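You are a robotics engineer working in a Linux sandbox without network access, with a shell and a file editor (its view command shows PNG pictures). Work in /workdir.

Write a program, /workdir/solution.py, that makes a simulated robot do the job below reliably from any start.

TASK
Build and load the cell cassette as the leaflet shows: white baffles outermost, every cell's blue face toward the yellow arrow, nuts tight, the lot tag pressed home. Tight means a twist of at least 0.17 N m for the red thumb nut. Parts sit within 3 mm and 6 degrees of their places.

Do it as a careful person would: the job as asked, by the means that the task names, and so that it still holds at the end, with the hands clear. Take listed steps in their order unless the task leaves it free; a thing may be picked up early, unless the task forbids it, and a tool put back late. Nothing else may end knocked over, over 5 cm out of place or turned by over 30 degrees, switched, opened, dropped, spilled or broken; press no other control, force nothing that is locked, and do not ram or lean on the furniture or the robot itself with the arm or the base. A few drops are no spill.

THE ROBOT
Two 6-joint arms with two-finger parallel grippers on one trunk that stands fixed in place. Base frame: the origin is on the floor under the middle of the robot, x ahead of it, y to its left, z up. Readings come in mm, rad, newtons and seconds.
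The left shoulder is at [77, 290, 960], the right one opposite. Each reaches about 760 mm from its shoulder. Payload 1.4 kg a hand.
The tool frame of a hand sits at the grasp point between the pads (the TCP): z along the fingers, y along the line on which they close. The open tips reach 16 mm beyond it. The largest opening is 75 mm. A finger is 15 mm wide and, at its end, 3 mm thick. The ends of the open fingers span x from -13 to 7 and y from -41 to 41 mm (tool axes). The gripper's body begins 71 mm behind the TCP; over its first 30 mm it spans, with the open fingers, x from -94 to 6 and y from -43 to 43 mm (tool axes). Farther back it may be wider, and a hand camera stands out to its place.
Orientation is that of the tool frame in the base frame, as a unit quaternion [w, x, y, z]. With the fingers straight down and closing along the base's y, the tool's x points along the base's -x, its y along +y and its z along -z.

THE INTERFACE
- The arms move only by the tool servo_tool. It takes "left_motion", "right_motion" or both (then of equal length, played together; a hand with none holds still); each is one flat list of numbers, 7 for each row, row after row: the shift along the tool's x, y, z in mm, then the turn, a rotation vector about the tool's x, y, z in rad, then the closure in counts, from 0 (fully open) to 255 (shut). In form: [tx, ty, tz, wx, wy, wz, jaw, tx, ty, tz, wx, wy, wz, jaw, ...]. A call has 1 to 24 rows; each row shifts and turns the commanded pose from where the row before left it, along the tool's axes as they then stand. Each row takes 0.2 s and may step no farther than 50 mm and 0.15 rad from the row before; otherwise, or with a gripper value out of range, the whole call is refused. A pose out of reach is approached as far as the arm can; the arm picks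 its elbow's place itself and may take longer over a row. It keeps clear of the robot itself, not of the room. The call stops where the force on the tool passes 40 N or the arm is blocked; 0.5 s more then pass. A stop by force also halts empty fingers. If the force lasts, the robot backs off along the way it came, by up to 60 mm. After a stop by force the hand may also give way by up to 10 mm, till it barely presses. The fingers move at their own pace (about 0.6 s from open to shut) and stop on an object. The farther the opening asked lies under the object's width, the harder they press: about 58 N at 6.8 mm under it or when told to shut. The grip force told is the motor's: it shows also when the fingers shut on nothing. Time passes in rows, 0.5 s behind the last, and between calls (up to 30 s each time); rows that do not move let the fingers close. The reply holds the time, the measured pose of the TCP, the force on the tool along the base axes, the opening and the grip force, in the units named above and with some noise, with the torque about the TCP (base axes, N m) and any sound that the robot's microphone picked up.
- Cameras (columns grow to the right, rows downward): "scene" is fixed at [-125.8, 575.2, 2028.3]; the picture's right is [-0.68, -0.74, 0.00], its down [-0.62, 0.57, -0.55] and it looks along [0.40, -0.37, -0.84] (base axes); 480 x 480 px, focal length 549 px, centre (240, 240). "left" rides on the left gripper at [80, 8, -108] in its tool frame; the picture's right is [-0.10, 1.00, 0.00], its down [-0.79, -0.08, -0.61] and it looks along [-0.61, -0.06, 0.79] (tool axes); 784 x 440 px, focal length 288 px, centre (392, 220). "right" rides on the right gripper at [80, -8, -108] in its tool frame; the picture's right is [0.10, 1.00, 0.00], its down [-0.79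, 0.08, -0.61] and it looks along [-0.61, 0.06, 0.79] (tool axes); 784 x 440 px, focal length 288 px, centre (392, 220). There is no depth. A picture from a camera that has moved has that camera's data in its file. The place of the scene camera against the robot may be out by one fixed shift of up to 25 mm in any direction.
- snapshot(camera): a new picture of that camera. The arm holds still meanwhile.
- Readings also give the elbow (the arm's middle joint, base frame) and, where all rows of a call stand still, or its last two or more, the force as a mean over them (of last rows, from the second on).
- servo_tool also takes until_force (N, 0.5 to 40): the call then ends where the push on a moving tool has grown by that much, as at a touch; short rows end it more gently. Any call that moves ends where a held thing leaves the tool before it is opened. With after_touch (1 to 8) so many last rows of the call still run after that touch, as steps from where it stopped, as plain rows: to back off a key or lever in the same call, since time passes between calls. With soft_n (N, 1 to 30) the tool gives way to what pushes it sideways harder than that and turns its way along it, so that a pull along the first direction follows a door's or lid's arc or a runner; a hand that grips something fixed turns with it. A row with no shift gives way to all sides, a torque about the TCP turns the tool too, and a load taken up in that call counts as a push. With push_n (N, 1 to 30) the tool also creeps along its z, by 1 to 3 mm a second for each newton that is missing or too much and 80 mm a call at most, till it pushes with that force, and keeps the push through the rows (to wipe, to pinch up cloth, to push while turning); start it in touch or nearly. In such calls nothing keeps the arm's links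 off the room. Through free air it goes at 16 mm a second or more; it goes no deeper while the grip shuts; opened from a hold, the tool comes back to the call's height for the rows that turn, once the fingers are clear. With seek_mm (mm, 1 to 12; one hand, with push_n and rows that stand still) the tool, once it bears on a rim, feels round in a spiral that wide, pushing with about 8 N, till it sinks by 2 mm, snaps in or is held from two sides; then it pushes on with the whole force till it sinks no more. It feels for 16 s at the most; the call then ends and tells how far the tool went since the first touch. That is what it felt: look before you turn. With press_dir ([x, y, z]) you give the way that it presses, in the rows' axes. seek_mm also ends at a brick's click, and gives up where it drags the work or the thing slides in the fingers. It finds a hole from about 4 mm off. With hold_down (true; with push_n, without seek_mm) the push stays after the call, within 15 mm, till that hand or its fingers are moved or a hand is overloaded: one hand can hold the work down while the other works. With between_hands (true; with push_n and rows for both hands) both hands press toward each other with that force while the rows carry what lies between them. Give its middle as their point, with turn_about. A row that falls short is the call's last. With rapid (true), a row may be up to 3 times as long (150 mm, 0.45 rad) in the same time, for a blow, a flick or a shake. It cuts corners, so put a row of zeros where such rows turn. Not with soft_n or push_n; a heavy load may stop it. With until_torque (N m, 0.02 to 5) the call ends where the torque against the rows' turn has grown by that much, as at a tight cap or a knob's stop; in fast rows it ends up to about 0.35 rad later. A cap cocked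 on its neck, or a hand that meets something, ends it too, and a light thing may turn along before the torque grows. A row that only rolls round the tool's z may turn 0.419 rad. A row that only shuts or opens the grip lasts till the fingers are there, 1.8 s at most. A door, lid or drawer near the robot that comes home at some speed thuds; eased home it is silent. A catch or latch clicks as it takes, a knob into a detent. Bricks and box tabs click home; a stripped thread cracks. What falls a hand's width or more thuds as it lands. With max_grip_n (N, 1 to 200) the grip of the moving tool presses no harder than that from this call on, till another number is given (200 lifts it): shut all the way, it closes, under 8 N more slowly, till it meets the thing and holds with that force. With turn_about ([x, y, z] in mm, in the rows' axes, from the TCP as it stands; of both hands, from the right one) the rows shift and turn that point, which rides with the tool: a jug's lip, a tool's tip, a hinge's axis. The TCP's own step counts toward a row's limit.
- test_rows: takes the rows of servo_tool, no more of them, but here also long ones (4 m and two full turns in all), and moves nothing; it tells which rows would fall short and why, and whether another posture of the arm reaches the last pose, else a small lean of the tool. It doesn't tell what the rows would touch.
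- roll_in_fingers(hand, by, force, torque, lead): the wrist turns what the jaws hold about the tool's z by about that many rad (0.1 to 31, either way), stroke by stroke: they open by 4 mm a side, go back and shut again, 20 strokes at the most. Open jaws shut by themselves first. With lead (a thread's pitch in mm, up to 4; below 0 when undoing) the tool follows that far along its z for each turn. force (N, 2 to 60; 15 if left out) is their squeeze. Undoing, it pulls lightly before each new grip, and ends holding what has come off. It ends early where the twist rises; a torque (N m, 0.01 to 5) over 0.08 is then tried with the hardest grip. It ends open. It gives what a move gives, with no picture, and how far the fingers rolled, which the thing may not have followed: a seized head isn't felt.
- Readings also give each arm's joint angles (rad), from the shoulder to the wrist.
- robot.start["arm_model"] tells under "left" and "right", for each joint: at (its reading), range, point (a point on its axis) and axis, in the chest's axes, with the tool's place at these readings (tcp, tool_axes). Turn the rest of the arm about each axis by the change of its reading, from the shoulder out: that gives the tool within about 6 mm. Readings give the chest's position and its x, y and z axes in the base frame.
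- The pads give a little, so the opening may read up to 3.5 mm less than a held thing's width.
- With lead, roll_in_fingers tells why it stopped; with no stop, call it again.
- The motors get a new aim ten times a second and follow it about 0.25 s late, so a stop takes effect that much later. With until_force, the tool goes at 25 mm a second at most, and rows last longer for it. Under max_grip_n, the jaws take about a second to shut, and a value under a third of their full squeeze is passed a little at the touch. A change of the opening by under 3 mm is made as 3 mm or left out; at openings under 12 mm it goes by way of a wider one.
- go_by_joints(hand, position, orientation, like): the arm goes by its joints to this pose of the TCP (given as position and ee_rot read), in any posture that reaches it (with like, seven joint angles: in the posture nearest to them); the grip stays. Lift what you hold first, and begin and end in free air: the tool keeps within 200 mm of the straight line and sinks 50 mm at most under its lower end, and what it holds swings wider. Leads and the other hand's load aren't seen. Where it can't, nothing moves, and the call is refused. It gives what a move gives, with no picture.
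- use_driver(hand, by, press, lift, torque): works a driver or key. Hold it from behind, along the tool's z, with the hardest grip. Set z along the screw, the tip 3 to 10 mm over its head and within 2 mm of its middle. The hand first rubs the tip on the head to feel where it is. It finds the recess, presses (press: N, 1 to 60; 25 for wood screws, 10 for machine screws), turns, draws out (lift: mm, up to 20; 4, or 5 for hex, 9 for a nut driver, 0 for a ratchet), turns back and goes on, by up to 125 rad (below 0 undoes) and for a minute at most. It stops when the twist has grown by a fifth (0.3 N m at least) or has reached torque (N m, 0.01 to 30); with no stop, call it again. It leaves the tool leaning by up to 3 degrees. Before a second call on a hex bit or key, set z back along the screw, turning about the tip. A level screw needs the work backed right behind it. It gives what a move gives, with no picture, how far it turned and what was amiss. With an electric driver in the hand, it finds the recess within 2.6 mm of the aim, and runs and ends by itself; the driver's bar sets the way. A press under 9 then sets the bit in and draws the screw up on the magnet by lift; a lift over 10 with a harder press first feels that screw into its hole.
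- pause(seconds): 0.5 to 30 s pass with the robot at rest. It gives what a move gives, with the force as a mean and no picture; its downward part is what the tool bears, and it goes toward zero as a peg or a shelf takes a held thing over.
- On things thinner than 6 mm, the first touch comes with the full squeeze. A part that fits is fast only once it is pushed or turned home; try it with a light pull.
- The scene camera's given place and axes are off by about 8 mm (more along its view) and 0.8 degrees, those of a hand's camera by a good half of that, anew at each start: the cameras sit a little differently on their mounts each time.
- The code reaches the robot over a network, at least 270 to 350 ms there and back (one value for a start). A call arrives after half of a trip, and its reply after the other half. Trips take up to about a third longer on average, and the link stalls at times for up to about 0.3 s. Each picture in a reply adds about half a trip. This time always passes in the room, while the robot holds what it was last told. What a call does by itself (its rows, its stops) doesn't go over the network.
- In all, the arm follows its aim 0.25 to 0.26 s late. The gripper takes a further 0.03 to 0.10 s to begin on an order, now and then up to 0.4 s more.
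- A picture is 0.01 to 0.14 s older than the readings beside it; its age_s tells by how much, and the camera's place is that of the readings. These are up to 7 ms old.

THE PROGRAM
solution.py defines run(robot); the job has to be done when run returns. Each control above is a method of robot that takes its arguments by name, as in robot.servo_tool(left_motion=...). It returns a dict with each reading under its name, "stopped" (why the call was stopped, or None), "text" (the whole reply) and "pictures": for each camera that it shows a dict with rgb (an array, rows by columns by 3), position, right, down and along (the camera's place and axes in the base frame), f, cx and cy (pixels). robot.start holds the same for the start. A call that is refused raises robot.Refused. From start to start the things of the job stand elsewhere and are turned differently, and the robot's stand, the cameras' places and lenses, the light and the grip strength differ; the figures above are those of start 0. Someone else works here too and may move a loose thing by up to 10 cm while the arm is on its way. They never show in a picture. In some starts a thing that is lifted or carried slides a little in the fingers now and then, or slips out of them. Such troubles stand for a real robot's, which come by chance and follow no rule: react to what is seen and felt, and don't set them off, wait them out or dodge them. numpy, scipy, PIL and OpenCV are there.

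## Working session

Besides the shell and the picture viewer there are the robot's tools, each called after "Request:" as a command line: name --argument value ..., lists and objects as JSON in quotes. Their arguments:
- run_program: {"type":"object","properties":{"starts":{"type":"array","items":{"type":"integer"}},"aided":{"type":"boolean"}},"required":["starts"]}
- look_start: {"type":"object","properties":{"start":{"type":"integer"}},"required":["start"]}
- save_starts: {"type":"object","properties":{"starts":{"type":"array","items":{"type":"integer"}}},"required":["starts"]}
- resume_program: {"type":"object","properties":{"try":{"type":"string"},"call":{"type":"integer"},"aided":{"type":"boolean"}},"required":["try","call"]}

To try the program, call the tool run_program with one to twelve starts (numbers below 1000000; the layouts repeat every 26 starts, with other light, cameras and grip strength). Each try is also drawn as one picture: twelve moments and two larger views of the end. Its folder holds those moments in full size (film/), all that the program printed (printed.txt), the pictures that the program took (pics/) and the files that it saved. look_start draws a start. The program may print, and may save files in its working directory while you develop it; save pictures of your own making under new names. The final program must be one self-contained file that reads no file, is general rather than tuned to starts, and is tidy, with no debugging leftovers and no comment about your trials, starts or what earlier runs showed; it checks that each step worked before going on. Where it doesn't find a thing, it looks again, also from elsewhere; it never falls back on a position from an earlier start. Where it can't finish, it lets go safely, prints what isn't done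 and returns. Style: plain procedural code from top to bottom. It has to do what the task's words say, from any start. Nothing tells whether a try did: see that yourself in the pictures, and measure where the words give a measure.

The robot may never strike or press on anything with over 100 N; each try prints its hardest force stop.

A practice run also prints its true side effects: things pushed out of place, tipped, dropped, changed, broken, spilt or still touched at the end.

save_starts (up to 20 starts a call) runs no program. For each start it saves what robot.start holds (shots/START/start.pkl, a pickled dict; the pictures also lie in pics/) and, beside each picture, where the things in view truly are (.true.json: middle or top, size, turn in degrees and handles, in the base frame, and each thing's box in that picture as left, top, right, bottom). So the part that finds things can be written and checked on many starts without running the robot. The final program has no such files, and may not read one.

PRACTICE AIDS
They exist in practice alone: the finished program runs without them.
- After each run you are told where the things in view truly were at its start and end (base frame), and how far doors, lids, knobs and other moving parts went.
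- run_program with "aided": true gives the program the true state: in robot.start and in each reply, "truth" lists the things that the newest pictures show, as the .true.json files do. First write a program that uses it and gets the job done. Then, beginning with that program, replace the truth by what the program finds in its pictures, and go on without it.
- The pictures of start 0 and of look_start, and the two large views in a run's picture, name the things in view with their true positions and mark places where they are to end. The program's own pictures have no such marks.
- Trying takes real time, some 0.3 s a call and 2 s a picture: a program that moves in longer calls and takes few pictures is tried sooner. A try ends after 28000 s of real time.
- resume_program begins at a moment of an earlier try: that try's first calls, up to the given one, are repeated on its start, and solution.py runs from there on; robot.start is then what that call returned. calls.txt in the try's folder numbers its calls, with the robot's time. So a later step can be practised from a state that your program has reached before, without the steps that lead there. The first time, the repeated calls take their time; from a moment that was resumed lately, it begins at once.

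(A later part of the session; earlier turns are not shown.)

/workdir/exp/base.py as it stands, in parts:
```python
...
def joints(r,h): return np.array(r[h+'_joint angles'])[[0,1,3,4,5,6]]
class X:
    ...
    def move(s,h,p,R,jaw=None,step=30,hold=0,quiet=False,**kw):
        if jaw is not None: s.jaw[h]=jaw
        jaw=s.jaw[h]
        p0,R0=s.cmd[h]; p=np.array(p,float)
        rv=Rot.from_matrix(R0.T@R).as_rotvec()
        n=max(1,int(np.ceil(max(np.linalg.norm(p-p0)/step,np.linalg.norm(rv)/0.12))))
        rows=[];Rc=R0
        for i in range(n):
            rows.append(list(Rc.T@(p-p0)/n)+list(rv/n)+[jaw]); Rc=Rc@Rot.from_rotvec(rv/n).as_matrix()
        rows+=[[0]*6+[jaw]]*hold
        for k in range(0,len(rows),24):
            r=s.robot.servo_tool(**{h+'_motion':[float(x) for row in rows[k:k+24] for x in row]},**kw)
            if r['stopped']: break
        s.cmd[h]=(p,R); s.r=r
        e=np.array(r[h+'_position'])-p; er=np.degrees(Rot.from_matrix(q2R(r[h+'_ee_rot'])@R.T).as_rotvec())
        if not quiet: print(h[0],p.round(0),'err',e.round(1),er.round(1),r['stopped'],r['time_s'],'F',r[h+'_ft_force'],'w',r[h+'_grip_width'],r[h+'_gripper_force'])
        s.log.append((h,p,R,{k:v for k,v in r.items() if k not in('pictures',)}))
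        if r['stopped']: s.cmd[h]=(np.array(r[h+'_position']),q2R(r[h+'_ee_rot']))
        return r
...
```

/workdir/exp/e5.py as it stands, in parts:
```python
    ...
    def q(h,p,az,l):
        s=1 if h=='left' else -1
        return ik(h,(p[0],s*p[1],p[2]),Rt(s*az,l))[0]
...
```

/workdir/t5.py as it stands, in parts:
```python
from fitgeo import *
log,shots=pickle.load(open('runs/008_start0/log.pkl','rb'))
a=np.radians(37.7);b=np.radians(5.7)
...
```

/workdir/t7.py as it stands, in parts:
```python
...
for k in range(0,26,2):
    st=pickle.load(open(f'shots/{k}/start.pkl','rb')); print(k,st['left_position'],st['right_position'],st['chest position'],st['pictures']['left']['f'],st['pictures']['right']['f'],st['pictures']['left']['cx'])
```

View /workdir/v/m.png

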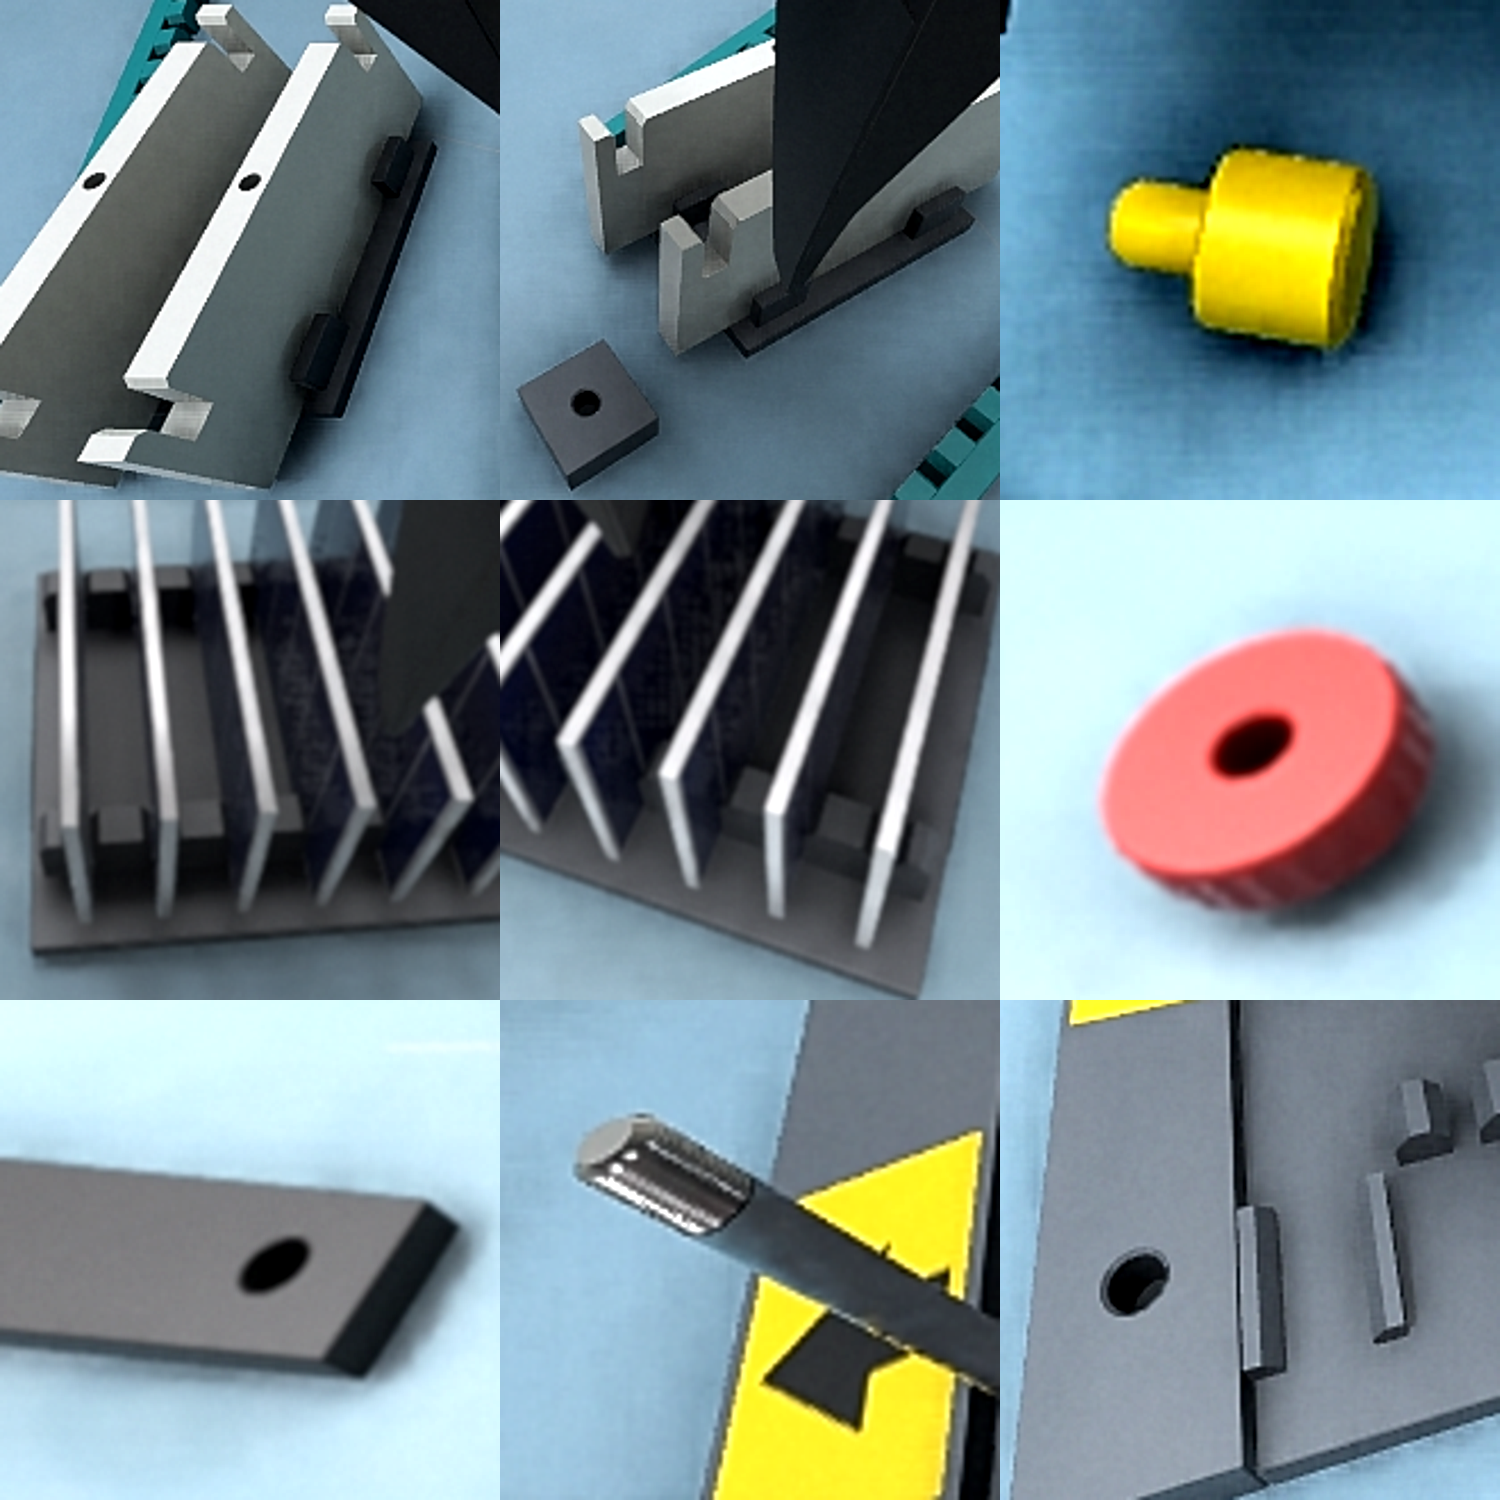

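```bash
mkdir -p /workdir/src /workdir/dev && cd /workdir && cat > src/10_math.py <<'EOF'
"""Builds and loads the cell cassette.

Every part has a small model made of convex solids. The hand cameras fit these models to the edges
and colours in their pictures, and one Kalman filter keeps the poses of the parts together with the
errors of the arms and of the camera mounts. Lengths are in mm, angles in rad unless they say
otherwise, and a pose is a 4 x 4 matrix.
"""
import itertools
import math

import cv2
import numpy as np
from scipy.spatial import ConvexHull
from scipy.spatial.transform import Rotation

HANDS = ("left", "right")
SIDE = {"left": 1, "right": -1}
OTHER = {"left": "right", "right": "left"}
TABLE = 740.0
DEG = math.pi / 180
X, Y, Z = 0, 1, 2
rng = np.random.default_rng(0)


# ---------------------------------------------------------------- poses

def frame(rot, at):
    m = np.eye(4)
    m[:3, :3], m[:3, 3] = rot, at
    return m


def shift(x=0.0, y=0.0, z=0.0):
    m = np.eye(4)
    m[:3, 3] = x, y, z
    return m


def turn(axis, angle):
    i, j = (axis + 1) % 3, (axis + 2) % 3
    m = np.eye(4)
    m[i, i] = m[j, j] = math.cos(angle)
    m[j, i] = math.sin(angle)
    m[i, j] = -m[j, i]
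    return m


def on_table(x, y, yaw):
    return shift(x, y, TABLE) @ turn(Z, yaw)


def inverse(m):
    return frame(m[:3, :3].T, -m[:3, :3].T @ m[:3, 3])


def carry(m, points):
    return np.asarray(points, float) @ m[:3, :3].T + m[:3, 3]


def twist(v):
    """The pose that shifts by v[:3] and turns by the rotation vector v[3:]."""
    return frame(cv2.Rodrigues(np.array(v[3:], float))[0], v[:3])


def untwist(m):
    return np.r_[m[:3, 3], Rotation.from_matrix(m[:3, :3]).as_rotvec()]


def adjoint(m):
    """Carries a small twist from the frame m into the frame in which m is given."""
    a = np.zeros((6, 6))
    a[:3, :3] = a[3:, 3:] = m[:3, :3]
    a[:3, 3:] = np.cross(m[:3, 3], m[:3, :3].T).T
    return a


def heading(m):
    return math.atan2(m[1, 0], m[0, 0])


def wrap(angle):
    return (angle + math.pi) % (2 * math.pi) - math.pi


def norm(v, axis=-1):
    return np.linalg.norm(v, axis=axis)


def spread(mm, degrees):
    """Standard deviations of a twist, from one or three shifts and one or three turns."""
    return np.r_[np.broadcast_to(mm, 3), np.broadcast_to(degrees, 3) * DEG]


DOWN = turn(Y, math.pi)


def tool_at(x, y, z, azimuth=0.0, lean=0.0):
    """A tool pose whose fingers lean from straight down toward the azimuth, away from the camera."""
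    return shift(x, y, z) @ turn(Z, azimuth) @ turn(Y, -lean) @ DOWN


# ---------------------------------------------------------------- kinematics

UPPER_ARM, FOREARM, FOREARM_BEND = 264.0, math.hypot(245, 60), math.atan2(60, 245)
LOWEST = np.array([-2.0, -1.3, 0.42, -1.38, 0.2, -1.92])
HIGHEST = np.array([2.4, 1.9, 2.8, 1.40, 2.94, 1.92])


def forward(hand, q):
    """The pose of the TCP as the robot reckons it from the six joints."""
    s = SIDE[hand]
    return (shift(60, 300 * s, 960) @ turn(Z, -s * q[0]) @ shift(20) @ turn(Y, q[1]) @ shift(z=UPPER_ARM)
            @ turn(Y, q[2] - math.pi / 2) @ shift(245, 0, 60) @ turn(Y, q[3] - math.pi / 2) @ shift(z=-74)
            @ turn(X, s * (q[4] - math.pi / 2)) @ turn(Z, s * q[5]) @ DOWN @ shift(44, 0, 166.3))


def backward(hand, tool):
    """The joints for a pose of the TCP. Beyond reach the elbow comes out below its straight angle."""
    s = SIDE[hand]
    tx, tz = tool[:3, 0], tool[:3, 2]
    wx, wy, wz = tool[:3, 3] - 44 * tx - 166.3 * tz - (60, 300 * s, 960)
    azimuth = math.atan2(wy, wx)
    ca, sa = math.cos(azimuth), math.sin(azimuth)
    side = math.asin(max(-1.0, min(1.0, ca * tz[1] - sa * tz[0])))
    pitch = math.atan2(-ca * tz[0] - sa * tz[1], -tz[2])
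    cp, sp = math.cos(pitch), math.sin(pitch)
    out, up = math.hypot(wx, wy) + 74 * sp - 20, wz + 74 * cp
    cosine = (out ** 2 + up ** 2 - UPPER_ARM ** 2 - FOREARM ** 2) / (2 * UPPER_ARM * FOREARM)
    bend = math.acos(max(-1.0, min(1.0, cosine)))
    shoulder = math.atan2(out, up) - math.atan2(FOREARM * math.sin(bend), UPPER_ARM + FOREARM * math.cos(bend))
    elbow = bend + FOREARM_BEND - max(0.0, cosine - 1)
    level = np.array([-cp * ca, -cp * sa, sp])
    across = tx[0] * (tz[1] * level[2] - tz[2] * level[1]) + tx[1] * (tz[2] * level[0] - tz[0] * level[2]) \
        + tx[2] * (tz[0] * level[1] - tz[1] * level[0])
    roll = math.atan2(across, tx @ level)
    return np.array([-s * azimuth, shoulder, elbow, pitch + math.pi - shoulder - elbow,
                     math.pi / 2 + s * side, -s * roll])


def leeway(q):
    """How far the joints stay inside their working range."""
    return min((q - LOWEST).min(), (HIGHEST - q).min())
EOF
cat > src/20_shapes.py <<'EOF'


# ---------------------------------------------------------------- models

COLOURS = ("dark", "white", "teal", "red", "yellow", "blue")


def box(x0, x1, y0, y1, z0, z1):
    return list(itertools.product((x0, x1), (y0, y1), (z0, z1)))


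def tooth(x0, x1, y0, y1, z0, z1, cut0, cut1, rise):
    """A box whose top edges at both x ends are chamfered."""
    return box(x0, x1, y0, y1, z0, z1 - rise) + [(x, y, z1) for x in (x0 + cut0, x1 - cut1) for y in (y0, y1)]


def across(points):
    return [(y, x, z) for x, y, z in points]


def circle(x, y, z, radius, n=24):
    return [(x + radius * math.cos(a), y + radius * math.sin(a), z) for a in np.arange(n) * 2 * math.pi / n]


def teeth(end, y0, y1, z0, z1):
    """A row of teeth that leaves nine slots."""
    return [tooth(max(22 * k + 2.5, -end), min(22 * k + 19.5, end), y0, y1, z0, z1,
                  3 * (k > -5), 3 * (k < 4), 4) for k in range(-5, 5)]


def inside(planes, points, margin=1e-6):
    return (points @ planes[:, :3].T + planes[:, 3] < margin).all(1)


def model(solids, marks=(), step=4.0, sharp=0.85):
    """Prepares a model from convex solids and drawn outlines, each given as (points, colour).

    A colour may be a dict by face normal. The edges are sampled; each sample has a point 2 mm inside
    both of its faces, where the picture should show that face's colour.
    """
    hulls = [ConvexHull(np.array(points, float)) for points, _ in solids]
    planes = [np.unique(hull.equations.round(7), axis=0) for hull in hulls]
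    lines = []
    for hull, (_, colour) in zip(hulls, solids):
        for i, j in np.ndindex(hull.neighbors.shape):
            other = hull.neighbors[i, j]
            normals = hull.equations[[i, other], :3]
            if other > i and normals[0] @ normals[1] < 0.99999:
                a, b = hull.points[np.delete(hull.simplices[i], j)]
                inward = np.cross(normals, b - a) / norm(b - a)
                inward *= -np.sign((inward * normals[::-1]).sum(1))[:, None]
                paint = [colour.get(tuple(n.round().astype(int))) if isinstance(colour, dict) else colour
                         for n in normals]
                lines.append((a, b, normals, inward, paint, False))
    for points, colour in marks:
        points = np.array(points, float)
        for a, b in zip(points, np.roll(points, -1, 0)):
            inward = np.cross((0, 0, 1), b - a) / norm(b - a)
            lines.append((a, b, np.eye(3)[[2, 2]], np.array([inward, inward]), [colour, None], True))
    rows = []
    for a, b, normals, inward, paint, drawn in lines:
        n = max(1, round(norm(b - a) / step))
        paint = [COLOURS.index(c) if c else -1 for c in paint]
        rows += [(a + (b - a) * (k + 0.5) / n, (b - a) / n, normals, inward, paint, drawn) for k in range(n)]
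    at, along, normals, inward, paint, drawn = (np.array(column) for column in zip(*rows))
    ring = [at + 0.2 * (math.cos(a) * normals[:, 0] + math.sin(a) * inward[:, 0])
            for a in np.arange(24) * math.pi / 12 + 0.01]
    buried = sum(np.any([inside(p, r) for p in planes], 0).astype(int) for r in ring)
    smooth = ~drawn & ((normals[:, 0] * normals[:, 1]).sum(1) > sharp)
    keep = drawn | ((buried < 23) & ((buried != 12) | smooth))
    probes = at[:, None] + 2 * inward
    covered = np.any([inside(p, (probes + 0.2 * normals).reshape(-1, 3)) for p in planes], 0)
    paint[covered.reshape(-1, 2)] = -1
    corners = np.concatenate([hull.points for hull in hulls])
    return {"at": at[keep], "along": along[keep], "normals": normals[keep], "probes": probes[keep],
            "paint": paint[keep], "smooth": smooth[keep], "planes": planes,
            "solids": [hull.points[hull.vertices] for hull in hulls], "low": corners.min(0), "high": corners.max(0)}
EOF
cat > dev/par.py <<'EOF'
P0=dict(b_x0=-156,b_x1=130,b_w=84,b_h=10,s_x=-126,s_h=16,stud=114,stud_r=3,stud_h=101,t_y0=35,t_y1=45,t_h=20,t_end=100,
 g_in=6.5,g_out=10.5,g_y0=48,g_y1=72,g_h=16,g_c=2,g_ch=2,a_x0=-154.5,a_x1=-128,a_y0=-5,a_y1=45.5,h_x=-141,h_y=-55,h_r=4.2,
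 e_t=6,e_w=84,e_h=66,n_0=65,n_1=76,n_z=44,n_c=2,n_ch=3,e_r=3.4,
 c_l=124,c_y0=-9,c_y1=1,c_y2=9,c_h=14,c_end=96.5,
 r_l=104,r_w=70,r_h=8,rt_y0=35,rt_y1=45,rt_h=24,rt_end=100,p_t=2,p_w=64,p_h=64,
 st_l=45,st_w=60,st_h=8,sc_0=6.5,sc_1=12.5,sc_y0=30,sc_y1=54,sc_h=22,
 bar_l=128,bar_w=11,bar_h=10,bar_r=3.6,nut_r=12.5,nut_h=14,nut_hole=3,tag_r=8,tag_h=14,stem_r=4,stem_l=11,stem_c=2,blk=18,blk_h=14,blk_r=4.5,
 f0x=6,f0y=2,f0z=14,f1x=-4,f1y=2,f1z=16,f2x=-24,f2z=-9,f3x=6,f3y=6.5,f3z=-13,f4x=5,f4y=23,f4z=-53,f5x=-50,f5z=-52,f6z=-62,f7x=-29,f7z=-17)
TOP=lambda c:{(0,0,1):c}
def s_base(p):
    s=[(box(p['b_x0'],p['b_x1'],-p['b_w'],p['b_w'],0,p['b_h']),'dark'),(box(p['b_x0'],p['s_x'],-p['b_w'],p['b_w'],p['b_h'],p['s_h']),None)]
    for k in(-1,1):
        s+=[(t,None) for t in teeth(p['t_end'],k*p['t_y0'],k*p['t_y1'],p['b_h'],p['t_h'])]
        s.append((circle(k*p['stud'],0,p['b_h'],p['stud_r'],16)+circle(k*p['stud'],0,p['stud_h'],p['stud_r'],16),None))
        for x in(-p['stud'],p['stud']):
            s.append((tooth(x+p['g_in'],x+p['g_out'],k*p['g_y0'],k*p['g_y1'],p['b_h'],p['g_h'],p['g_c'],0,p['g_ch']),None))
            s.append((tooth(x-p['g_out'],x-p['g_in'],k*p['g_y0'],k*p['g_y1'],p['b_h'],p['g_h'],0,p['g_c'],p['g_ch']),None))
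    z=p['s_h']+.1
    return s,[([(p['a_x0'],p['a_y0'],z),(p['a_x1'],p['a_y0'],z),(p['a_x1'],p['a_y1'],z),(p['a_x0'],p['a_y1'],z)],'yellow'),(circle(p['h_x'],p['h_y'],z,p['h_r'],12),None)]
def s_end(p):
    w,h,a,b,z,c,ch,t=[p[k] for k in('e_w','e_h','n_0','n_1','n_z','n_c','n_ch','e_t')]
    s=[box(-t,t,-w,w,0,z),across(tooth(-a,a,-t,t,z,h,c,c,ch)),across(tooth(b,w,-t,t,z,h,c,0,ch)),across(tooth(-w,-b,-t,t,z,h,0,c,ch))]
    return [(x,TOP('white')) for x in s],[(circle(0,0,h+.05,p['e_r'],12),None)]
def s_comb(p): return [(x,'teal') for x in [box(-p['c_l'],p['c_l'],p['c_y0'],p['c_y1'],0,p['c_h'])]+teeth(p['c_end'],p['c_y1'],p['c_y2'],0,p['c_h'])],[]
def s_rack(p):
    s=[(box(-p['r_l'],p['r_l'],-p['r_w'],p['r_w'],0,p['r_h']),'dark')]
    for k in(-1,1): s+=[(t,None) for t in teeth(p['rt_end'],k*p['rt_y0'],k*p['rt_y1'],p['r_h'],p['rt_h'])]
    for k in range(-4,5): s.append((box(22*k-p['p_t'],22*k+p['p_t'],-p['p_w'],p['p_w'],p['r_h'],p['r_h']+p['p_h']),{(0,0,1):'white',(-1,0,0):'blue' if k<3 else None}))
    return s,[]
def s_stand(p):
    s=[(box(-p['st_l'],p['st_l'],-p['st_w'],p['st_w'],0,p['st_h']),'dark')]
    for x,a,b in itertools.product((-27,27),(-1,1),(-1,1)): s.append((box(x+a*p['sc_0'],x+a*p['sc_1'],b*p['sc_y0'],b*p['sc_y1'],p['st_h'],p['sc_h']),'dark'))
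    return s,[]
def s_bar(p): return [(box(-p['bar_l'],p['bar_l'],-p['bar_w'],p['bar_w'],0,p['bar_h']),'dark')],[(circle(k*p['stud'],0,p['bar_h']+.05,p['bar_r'],12),None) for k in(-1,1)]
def s_nut(p): return [(circle(0,0,0,p['nut_r'])+circle(0,0,p['nut_h'],p['nut_r']),'red')],[(circle(0,0,p['nut_h']+.05,p['nut_hole'],12),None)]
def s_tag(p): return [(circle(0,0,0,p['tag_r'])+circle(0,0,p['tag_h'],p['tag_r']),'yellow'),(circle(0,0,0,p['stem_r'],16)+circle(0,0,p['stem_c']-p['stem_l'],p['stem_r'],16)+circle(0,0,-p['stem_l'],p['stem_r']-p['stem_c']*.7,16),'yellow')],[]
def s_block(p): return [(box(-p['blk'],p['blk'],-p['blk'],p['blk'],0,p['blk_h']),'dark')],[(circle(0,0,p['blk_h']+.05,p['blk_r'],12),None)]
def s_finger(p,k=1):
    g=lambda n:(p[n+'x'],k*p.get(n+'y',0),p[n+'z'])
    on=lambda n:(p[n+'x'],0,p[n+'z'])
    lo=[g('f0'),on('f0'),g('f1'),on('f1'),on('f2'),(p['f2x'],k*3,p['f2z']),g('f3'),on('f3'),on('f7')]
    hi=[g('f3'),on('f3'),on('f7'),g('f4'),on('f5'),(p['f4x'],k*p['f4y'],p['f6z']),(p['f3x'],0,p['f6z']),(-57,0,p['f6z']),(-57,k*p['f4y'],p['f6z'])]
    return [(lo,'dark'),(hi,'dark')],[]
def s_fingerB(p): return s_finger(p,-1)
EOF
```

```text
(no output)
```

```bash
cd /workdir && cat > src/30_belief.py <<'EOF'


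# ---------------------------------------------------------------- what is known, and how well

parent, local, shape, place_in_state = {}, {}, {}, {}
arm_error = {hand: np.zeros(15) for hand in HANDS}
joints, seen_from, table_colour = {}, {}, {}
state = {"cov": np.zeros((0, 0))}
ARM_SPREAD = np.r_[np.full(6, 3.5 * DEG), np.full(3, 2 * DEG), spread(10, 0.7)]
ARM_MISFIT = spread(1.0, 0.2)


def true_tool(hand, q, error=None):
    """Where the TCP is at these joint readings, given joint offsets, sag and the trunk's place."""
    e = arm_error[hand] if error is None else error
    upper, fore = math.sin(q[1]) - 0.5, math.sin(q[1] + q[2] - FOREARM_BEND) - 0.9
    bent = q + e[:6] + (0, e[6] * upper + e[7] * fore, e[8] * fore, 0, 0, 0)
    return shift(60, 0, 960) @ twist(e[9:]) @ shift(-60, 0, -960) @ forward(hand, bent)


def set_joints(hand, q):
    joints[hand] = q
    local[hand + " arm"] = true_tool(hand, q)


def world(name):
    return local[name] if parent[name] is None else world(parent[name]) @ local[name]


def lineage(name):
    return [] if name is None else [name] + lineage(parent[name])


def family(name):
    """The things that are modelled and ride on this one, itself included."""
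    return [n for n in shape if name in lineage(n)]


def put(name, holder, pose, sigma=0.0, about=None):
    """Sets a thing's pose in its holder's frame and forgets what was known of it."""
    if name not in place_in_state:
        size, n = (15 if name.endswith(" arm") else 6), len(state["cov"])
        place_in_state[name] = slice(n, n + size)
        state["cov"] = np.pad(state["cov"], (0, size))
    parent[name], local[name] = holder, pose
    state["cov"][place_in_state[name], :] = state["cov"][:, place_in_state[name]] = 0
    loosen(name, sigma, about)


def loosen(name, sigma, about=None):
    """Adds uncertainty to a thing, along its own axes or those of a frame given in the world."""
    part = place_in_state[name]
    added = np.eye(part.stop - part.start) * np.square(sigma)
    if about is not None:
        a = adjoint(inverse(world(name)) @ about)
        added = a @ added @ a.T
    state["cov"][part, part] += added


def loosen_on_table(name, mm, degrees):
    loosen(name, spread((mm, mm, 0.1), (0.03, 0.03, degrees)), shift(*world(name)[:3, 3]))


def remember():
    return dict(local), dict(arm_error), state["cov"].copy()


def restore(memory):
    local.update(memory[0])
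    arm_error.update(memory[1])
    state["cov"] = memory[2].copy()


def nudge(step):
    for name, part in place_in_state.items():
        if name.endswith(" arm"):
            hand = name.split()[0]
            arm_error[hand] = arm_error[hand] + step[part]
            set_joints(hand, joints[hand])
        elif step[part].any():
            local[name] = local[name] @ twist(step[part])


def arm_jacobian(hand):
    back = inverse(local[hand + " arm"])
    columns = []
    for e in np.eye(15) * 1e-5:
        d = back @ true_tool(hand, joints[hand], arm_error[hand] + e)
        columns.append(np.r_[d[:3, 3], d[2, 1], d[0, 2], d[1, 0]] / 1e-5)
    return np.array(columns).T


def sensitivity(name, eye, arms):
    """How each number of the state moves a thing against a camera, as a twist in the thing's frame."""
    a, back = np.zeros((6, len(state["cov"]))), inverse(world(name))
    for sign, leaf in ((1, name), (-1, eye)):
        for node in lineage(leaf):
            block = sign * adjoint(back @ world(node))
            a[:, place_in_state[node]] += block @ arms[node] if node in arms else block
    return a


def set_opening(hand, width):
    for k, name in ((1, " finger a"), (-1, " finger b")):
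        local[hand + name] = shift(y=k * SIDE[hand] * width / 2)
EOF
cat > src/40_vision.py <<'EOF'


# ---------------------------------------------------------------- pictures

def camera_pose(picture):
    u, _, v = np.linalg.svd(np.array([picture["right"], picture["down"], picture["along"]]).T)
    return frame(u @ v, picture["position"])


def nominal_mount(hand):
    s = SIDE[hand]
    return camera_pose({"right": [-0.099 * s, 0.9951, 0.0003 * s], "down": [-0.787, -0.0781 * s, -0.612],
                        "along": [-0.6089, -0.0608 * s, 0.7909], "position": [80, 8 * s, -108]})


def distances(mask):
    return cv2.distanceTransform((~mask).astype(np.uint8), cv2.DIST_L2, 3)


def colour_masks(view):
    """Sorts the pixels by their colour against that of the table."""
    c = np.log((view["image"] + 8) / (table_colour[view["hand"]] + 8))
    light, warm, green = c.mean(2), c[..., 0] - c[..., 2], c[..., 1] - (c[..., 0] + c[..., 2]) / 2
    neutral = (warm > 0.1) & (warm < 0.75) & (abs(green) < 0.2)
    return [(light < -0.75) | (neutral & (light < -0.15)), neutral & (light > -0.05), (green > 0.2) & (warm < 0.1),
            (warm > 0.8) & (green < -0.2), (warm > 0.9) & (green > 0.2), (light < -0.5) & (warm < 0.05) & (green < -0.05)]


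def make_view(hand, picture, width):
    """Takes in a picture: the distance of each pixel to edges of eight directions and to each colour."""
    image = cv2.GaussianBlur(picture["rgb"].astype(np.float32), (0, 0), 0.7)
    grey = image.mean(2)
    floor = 0.35 * np.percentile(grey, 85)
    scale = (1 / (cv2.blur(grey, (5, 5)) + floor))[..., None] / 4
    gx, gy = cv2.Sobel(image, cv2.CV_32F, 1, 0) * scale, cv2.Sobel(image, cv2.CV_32F, 0, 1) * scale
    faint = max(0.03, 3 * float(np.median(np.sqrt((gx ** 2 + gy ** 2).sum(2)))))
    edges = cv2.Canny((gx * 4000).astype(np.int16), (gy * 4000).astype(np.int16),
                      2400 * faint, 4000 * faint, L2gradient=True) > 0
    angle = np.arctan2(2 * (gx * gy).sum(2), (gx ** 2 - gy ** 2).sum(2))[edges]
    maps = []
    for k in range(8):
        alike = edges.copy()
        alike[edges] = abs(wrap(angle - k * math.pi / 4)) < 0.75
        maps.append(distances(alike))
    view = {"hand": hand, "image": image, "floor": floor, "faint": faint, "width": width, "f": picture["f"],
            "centre": np.array([picture["cx"], picture["cy"]]) - 0.5,
            "joints": backward(hand, camera_pose(picture) @ inverse(nominal_mount(hand)))}
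    table_colour.setdefault(hand, np.float32([0.85, 1.03, 1.15]) * floor / 0.35)
    view["maps"] = np.array(maps + [distances(mask) for mask in colour_masks(view)])
    return view


def stand_at(view):
    """Puts the arm where it took the picture. Its unmodelled error fades as the posture changes."""
    hand = view["hand"]
    kept = math.exp(-norm(view["joints"] - seen_from.get(hand, 9)) / 0.6)
    part = place_in_state[hand]
    state["cov"][part, :] *= kept
    state["cov"][:, part] *= kept
    local[hand] = twist(untwist(local[hand]) * kept)
    loosen(hand, ARM_MISFIT * math.sqrt(1.02 - kept ** 2))
    seen_from[hand] = view["joints"]
    set_joints(hand, view["joints"])
    set_opening(hand, view["width"])


def project(view, points):
    return points[..., :2] / np.maximum(points[..., 2:], 5) * view["f"] + view["centre"]


def tangents(points, along):
    t = along[..., :2] * points[..., 2:] - points[..., :2] * along[..., 2:]
    return t / (norm(t)[..., None] + 1e-9)


def in_picture(view, uv, border=4):
    height, width = view["image"].shape[:2]
    return (uv[..., 0] > border) & (uv[..., 0] < width - border - 1) & (uv[..., 1] > border) \
        & (uv[..., 1] < height - border - 1)


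def behind(body, points, eye, margin):
    """Which points a model hides from the eye, all in the model's frame."""
    hidden = np.zeros(len(points), bool)
    with np.errstate(divide="ignore", invalid="ignore"):
        ends = (np.array([body["low"] - 2, body["high"] + 2])[:, None] - points) / (eye - points)
        near = np.flatnonzero(np.maximum(ends.min(0).max(1), 0) < np.minimum(ends.max(0).min(1), 1))
        points = points[near]
        for planes in body["planes"] if len(near) else ():
            rate = planes[:, :3] @ (eye - points).T
            t = (margin - planes[:, 3:] - planes[:, :3] @ points.T) / rate
            hidden[near] |= np.where(rate < 0, t, 0).max(0).clip(0) < np.where(rate >= 0, t, 1).min(0).clip(None, 1)
    return hidden


def visible(view, name):
    """The edge samples of a thing that the camera should see, and the colour probes beside them."""
    m, pose, camera = shape[name], world(name), world(view["hand"] + " eye")
    seen = inverse(camera) @ pose
    rays = inverse(seen)[:3, 3] - m["at"]
    facing = (m["normals"] * rays[:, None]).sum(2) / norm(rays)[:, None]
    points = carry(seen, m["at"])
    k = np.flatnonzero(np.where(m["smooth"], facing.prod(1) < 0, facing.max(1) > 0) & (points[:, 2] > 15)
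                       & in_picture(view, project(view, points)))
    for other in shape:
        if len(k) and OTHER[view["hand"]] not in lineage(other):
            back = inverse(world(other))
            k = k[~behind(shape[other], carry(back @ pose, m["at"][k]), (back @ camera)[:3, 3],
                          -0.05 if other == name else 0.7)]
    shown = (m["paint"][k] >= 0) & (facing[k] > 0.2)
    return {"at": m["at"][k], "along": m["along"][k], "probes": m["probes"][k][shown], "paint": m["paint"][k][shown]}


def closeness(view, sample, rots, ats, blur, ignored=None):
    """For many poses in the camera's frame: how near the samples fall to fitting edges and colours."""
    rots = rots.transpose(0, 2, 1).astype(np.float32)
    points = sample["at"].astype(np.float32) @ rots + ats[:, None].astype(np.float32)
    t = tangents(points, sample["along"].astype(np.float32) @ rots)
    direction = np.round(np.arctan2(t[..., 0], -t[..., 1]) * 8 / math.pi).astype(int) % 8
    probes = sample["probes"].astype(np.float32) @ rots + ats[:, None].astype(np.float32)
    scores = []
    for where, layer in ((points, direction), (probes, 8 + sample["paint"])):
        if where.shape[1]:
            uv = project(view, where).round().astype(int)
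            usable = in_picture(view, uv, 0)
            u, v = uv[..., 0] * usable, uv[..., 1] * usable
            if ignored is not None:
                usable &= ~ignored[v, u]
            scores.append(np.where(usable, 1 / (1 + (view["maps"][layer, v, u] / blur) ** 2), 0.3).mean(1))
    return np.mean(scores, 0)


def thinned(sample, count):
    edge = rng.permutation(len(sample["at"]))[:count]
    probe = rng.permutation(len(sample["paint"]))[:count // 2]
    return {key: values[edge if key in ("at", "along") else probe] for key, values in sample.items()}


def gathered(root, samples):
    """The samples of several things in the frame of one."""
    parts = []
    for name, s in samples.items():
        m = inverse(world(root)) @ world(name)
        parts.append((carry(m, s["at"]), s["along"] @ m[:3, :3].T, carry(m, s["probes"]), s["paint"]))
    return dict(zip(("at", "along", "probes", "paint"), map(np.concatenate, zip(*parts))))


def search(view, sample, seen, cov):
    """The twist within the uncertainty cov that lays the samples best onto the picture."""
    values, vectors = np.linalg.eigh(cov)
    root = vectors * np.sqrt(values.clip(0))
    sample = thinned(sample, 240)
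    start = project(view, carry(seen, sample["at"]))
    reach = math.sqrt(sum(np.median(norm(project(view, carry(seen @ twist(c), sample["at"])) - start)) ** 2
                          for c in root.T))
    count = int(min(1200, 100 + 50 * reach))
    best, size = np.zeros((1, 6)), 1.2
    while size * reach > 0.7:
        draws = np.r_[best, best[rng.integers(len(best), size=count)] + size * rng.normal(size=(count, 6))]
        steps = draws @ root.T
        score = closeness(view, sample, seen[:3, :3] @ Rotation.from_rotvec(steps[:, 3:]).as_matrix(),
                          carry(seen, steps[:, :3]), max(1.5, 0.3 * size * reach)) - 0.003 * (draws ** 2).sum(1)
        best = draws[np.argsort(-score)[:count // 16]]
        size *= 0.65
    return root @ best[0]


def edge_offsets(view, uv, t, reach):
    """Looks across each projected edge for the nearest good step in the picture: offset and strength."""
    n = np.c_[-t[:, 1], t[:, 0]]
    s = np.arange(-2 * reach - 1.5, 2 * reach + 1.6, 0.5)
    strip = 0
    for aside in (-1.2, 0, 1.2):
        at = ((uv + aside * t)[:, None] + s[:, None] * n[:, None]).astype(np.float32)
        strip = strip + cv2.remap(view["image"], at, None, cv2.INTER_LINEAR, borderMode=cv2.BORDER_REPLICATE) / 3
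    rise = norm(strip[:, 4:] - strip[:, :-4])
    strength = rise[:, 1:-1] / (strip[:, 3:-3].mean(2) + view["floor"]) / view["faint"]
    peak = (rise[:, 1:-1] > rise[:, :-2]) & (rise[:, 1:-1] >= rise[:, 2:]) & (strength > 0.8)
    merit = peak * np.sqrt(strength) * np.exp(-0.5 * (s[3:-3] / reach) ** 2)
    i, j = np.arange(len(uv)), merit.argmax(1)
    a, b, c = rise[i, j], rise[i, j + 1], rise[i, j + 2]
    return s[j + 3] + 0.25 * (a - c) / np.minimum(a - 2 * b + c, -1e-6), strength[i, j] * peak[i, j]


def evidence(view, sample, seen, reach):
    """What the edges say about a thing's pose: information matrix, pull, and how well they agree."""
    points, along = carry(seen, sample["at"]), sample["along"] @ seen[:3, :3].T
    uv, t = project(view, points), tangents(points, along)
    length = norm(project(view, points + along) - uv)
    offset, strength = edge_offsets(view, uv, t, reach)
    n = np.c_[-t[:, 1], t[:, 0]]
    pull = np.c_[n, -(n * points[:, :2]).sum(1) / points[:, 2]] * view["f"] / points[:, 2:] @ seen[:3, :3]
    jac = np.c_[pull, np.cross(sample["at"], pull)]
    weight = np.minimum(length / 12, 1) * np.minimum(strength / 3, 1) / (1 + (offset / (0.6 * reach)) ** 2) ** 2 / 0.3
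    agree = length @ ((strength > 0) & (abs(offset) < 1.1)) / length.sum()
    return jac.T @ (jac * weight[:, None]), jac.T @ (weight * offset), agree, length.sum()


def fit(view, names):
    """Fits things that move together, the first leading, and updates the state.

    Returns for each: the share of its edges that are met, that of its colours, and its edges' length.
    """
    hand = view["hand"]
    eye = hand + " eye"
    result = {name: (0.0, 0.0, 0.0) for name in names}
    arms = {h + " arm": arm_jacobian(h) for h in HANDS}
    samples = {name: visible(view, name) for name in names}
    sample = gathered(names[0], samples)
    if len(sample["at"]) < 8:
        return result
    cov = state["cov"]
    a = sensitivity(names[0], eye, arms)
    doubt = a @ cov @ a.T + np.diag(spread(0.05, 0.01) ** 2)
    moved = cov @ a.T @ np.linalg.solve(doubt, search(view, sample, inverse(world(eye)) @ world(names[0]), doubt))
    nudge(moved)
    for i, reach in enumerate((3.0, 2.2, 1.6, 1.2, 1.2)):
        if i in (0, 3):
            samples = {name: s for name in names for s in [visible(view, name)] if len(s["at"]) > 3}
            slopes = {name: sensitivity(name, eye, arms) for name in samples}
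        info, pull = np.zeros_like(cov), np.zeros(len(cov))
        for name, s in samples.items():
            seen = inverse(world(eye)) @ world(name)
            h, g, agree, length = evidence(view, s, seen, reach)
            info += slopes[name].T @ h @ slopes[name]
            pull += slopes[name].T @ g
            uv = project(view, carry(seen, s["probes"])).round().astype(int)
            k = in_picture(view, uv, 0)
            coloured = (view["maps"][8 + s["paint"][k], uv[k, 1], uv[k, 0]] < 1.2).mean() if k.sum() > 3 else agree
            result[name] = (agree, coloured, length)
        used = np.flatnonzero(info.any(0))
        info = info[np.ix_(used, used)]
        gain = cov[:, used] @ np.linalg.inv(np.eye(len(used)) + info @ cov[np.ix_(used, used)])
        step = gain @ (pull[used] + info @ moved[used]) - moved
        nudge(step)
        moved += step
    cov = cov - gain @ info @ cov[used]
    state["cov"] = (cov + cov.T) / 2
    return result
EOF
cat > dev/lib.py <<'EOF'
import pickle,sys,time,glob,json,os
for _f in sorted(glob.glob('/workdir/src/[1-4]*.py')): exec(compile(open(_f).read(),_f,'exec'))
np.set_printoptions(precision=2,suppress=True,linewidth=170)
def overlay(view,rgb,names,scale=2):
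    im=cv2.resize(rgb,None,fx=scale,fy=scale,interpolation=cv2.INTER_CUBIC); im=(255*(im/max(1,np.percentile(rgb,99.5))).clip(0,1)**.7).astype(np.uint8)
    for i,n in enumerate(names):
        uv=project(view,carry(inverse(world(view['hand']+' eye'))@world(n),visible(view,n)['at']))
        for u,v in uv: cv2.circle(im,(int(((u+.5)*scale-.5)*16),int(((v+.5)*scale-.5)*16)),int(8*scale),[(255,0,0),(0,255,0),(255,0,255)][i%3],-1,cv2.LINE_AA,4)
    return im[::-1,::-1].copy()
def sheet(ims,out,cols=1):
    ims=list(ims)
    while len(ims)%cols: ims.append(ims[0]*0)
    cv2.imwrite(out,np.vstack([np.hstack(ims[i:i+cols]) for i in range(0,len(ims),cols)])[...,::-1])
EOF
cat > dev/bun.py <<'EOF'
exec(open('/workdir/dev/lib.py').read()); exec(open('/workdir/dev/par.py').read())
def rig(p,hands=HANDS):
    for d in(parent,local,shape,place_in_state,joints,seen_from,table_colour): d.clear()
    state['cov']=np.zeros((0,0))
    for h in HANDS:
        arm_error[h]=np.zeros(15); put(h+' arm',None,np.eye(4),ARM_SPREAD); set_joints(h,np.array([0,.5,1.5,1,1.57,0])); put(h,h+' arm',np.eye(4)); put(h+' eye',h,nominal_mount(h),spread((5,5,7),.6))
        s=SIDE[h]
        for n,f in((' finger a',s_finger if s>0 else s_fingerB),(' finger b',s_fingerB if s>0 else s_finger)):
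            put(h+n,h,np.eye(4)); FN[h+n]=f; shape[h+n]=model(*f(p),step=2,sharp=-2)
        put(h+' carriage',h+' finger a',np.eye(4)); shape[h+' carriage']=model([(box(-50,7,-43*s,24*s,-76,-60),None)])
        put(h+' body',h,np.eye(4)); shape[h+' body']=model([(box(-94,6,-44,44,-140,-70),None)])
FN={}
def verts(f,p):
    s,m=f(p); return np.concatenate([np.array(x,float) for x,_ in list(s)+list(m)]),np.concatenate([[i]*len(x) for i,(x,_) in enumerate(list(s)+list(m))])
def dsample(f,p,free,S):
    V,g=verts(f,p); dV=np.array([(verts(f,{**p,n:p[n]+.01})[0]-V)/.01 for n in free]).reshape(len(free),-1,3)
    d=S['along']/norm(S['along'])[:,None]; rel=V[None]-S['at'][:,None]; t=(rel*d[:,None]).sum(2); on=norm(rel-t[...,None]*d[:,None])<1e-4
    i=np.where(on&(t<0),t,-1e9).argmax(1); j=np.where(on&(t>0),t,1e9).argmin(1); r=np.arange(len(d)); a=t[r,j]/(t[r,j]-t[r,i])
    return dV[:,i]*a[None,:,None]+dV[:,j]*(1-a)[None,:,None]
def rows(view,name,p,free,reach):
    s=visible(view,name)
    if len(s['at'])<4: return None
    seen=inverse(world(view['hand']+' eye'))@world(name)
    points, along = carry(seen, s["at"]), s["along"] @ seen[:3, :3].T
    uv, t = project(view, points), tangents(points, along); length = norm(project(view, points + along) - uv)
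    offset, strength = edge_offsets(view, uv, t, reach); n = np.c_[-t[:, 1], t[:, 0]]
    pull = np.c_[n, -(n * points[:, :2]).sum(1) / points[:, 2]] * view["f"] / points[:, 2:] @ seen[:3, :3]
    w = np.minimum(length / 12, 1) * np.minimum(strength / 3, 1) / (1 + (offset / (0.6 * reach)) ** 2) ** 2 / 0.3
    return np.c_[pull, np.cross(s["at"], pull)],(dsample(FN[name],p,free,s)*pull).sum(2).T,w,offset,strength
EOF
cat > dev/fing.py <<'EOF'
exec(open('/workdir/dev/bun.py').read())
p=dict(P0); free=[k for k in p if k[0]=='f']
rig(p); cams=[]
S=pickle.load(open('runs/008_start0/log.pkl','rb'))[1]
for k in range(26):
    st=pickle.load(open(f'shots/{k}/start.pkl','rb'))
    for h in HANDS:
        pics=[(st['pictures'][h],75.)]
        if k==0: pics+=[(s,s['read'][h+'_grip_width']) for s in S[:14] if s['cam']==h]
        elif os.path.exists(f'runs/012_start{k}'): pics+=[(s,0.) for s in pickle.load(open(f'runs/012_start{k}/log.pkl','rb')) if s['cam']==h][:2]
        vs=[]
        for pic,w in pics:
            table_colour.clear(); v=make_view(h,pic,w); v['rgb']=pic['rgb']; vs.append(v)
        put(h+' eye',h,nominal_mount(h),spread((5,5,7),.6)); set_opening(h,75); r=fit(vs[0],[h+' finger a',h+' finger b'])
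        for v in vs: del v['maps']
        cams.append([h,vs,local[h+' eye'],k])
for it,reach in enumerate((4,3,3,2,2,1.5,1.2,1.2)):
    rig(p); N=6*len(cams)+len(free); H=np.zeros((N,N)); g=np.zeros(N); R=[]
    for ci,(h,vs,M,k) in enumerate(cams):
        local[h+' eye']=M
        for v in vs:
            set_opening(h,v['width'])
            for n in(h+' finger a',h+' finger b'):
                jac,jp,w,off,st=rows(v,n,p,free,reach); J=np.c_[-jac@adjoint(inverse(world(n))@world(h+' eye')),jp]; idx=np.r_[6*ci:6*ci+6,N-len(free):N]
                H[np.ix_(idx,idx)]+=J.T@(J*w[:,None]); g[idx]+=J.T@(w*off); R.append(off[st>2])
        L=np.diag(1/spread((5,5,7),.5)**2); H[6*ci:6*ci+6,6*ci:6*ci+6]+=L; g[6*ci:6*ci+6]-=L@untwist(inverse(nominal_mount(h))@M)
    H[-len(free):,-len(free):]+=np.eye(len(free))*.3
    x=np.linalg.solve(H,g)
    for ci,c in enumerate(cams): c[2]=c[2]@twist(x[6*ci:6*ci+6])
    for j,n in enumerate(free): p[n]+=x[N-len(free)+j]
    R=np.concatenate(R); print(np.median(abs(R)).round(2),(abs(R)<1).mean().round(2))
print({k:round(float(p[k]),1) for k in free})
E=np.array([untwist(inverse(nominal_mount(h))@M) for h,vs,M,k in cams]); E[:,3:]/=DEG; print(E[::2].mean(0),E[1::2].mean(0),E.std(0),abs(E).max(0),E[:2])
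pickle.dump(p,open('dev/p1.pkl','wb')); rig(p); ims=[]
for ci,vi in((0,0),(0,3),(1,5),(6,0),(23,1),(40,0)):
    h,vs,M,k=cams[ci]; local[h+' eye']=M; set_opening(h,vs[vi]['width']); ims.append(overlay(vs[vi],vs[vi]['rgb'],[h+' finger a',h+' finger b',h+' carriage',h+' body'],1.5)[:450,190:990])
sheet(ims,'v/m.png',2)
EOF
time python3 dev/fing.py
```

```text
0.53 0.63
0.37 0.79
0.35 0.81
0.31 0.85
0.29 0.85
0.26 0.87
0.23 0.9
0.21 0.9
{'f0x': 8.2, 'f0y': 1.8, 'f0z': 12.7, 'f1x': -3.0, 'f1y': 2.0, 'f1z': 14.9, 'f2x': -16.8, 'f2z': -0.5, 'f3x': 9.2, 'f3y': 6.2, 'f3z': -15.1, 'f4x': 9.1, 'f4y': 22.1, 'f4z': -52.8, 'f5x': -50.0, 'f5z': -52.0, 'f6z': -61.7, 'f7x': -20.9, 'f7z': -7.4}
[-0.8  -0.11  1.14 -0.05 -0.06  0.13] [-0.33  0.03 -1.9   0.   -0.01 -0.12] [3.18 2.8  5.52 0.29 0.21 0.32] [ 9.45  6.01 11.9   0.64  0.58  0.85] [[-1.95  0.77  0.47  0.02  0.22 -0.2 ]
 [ 3.6   0.9   7.57  0.29 -0.34 -0.12]]
real	0m23.645s
user	0m22.656s
sys	0m1.178s
```

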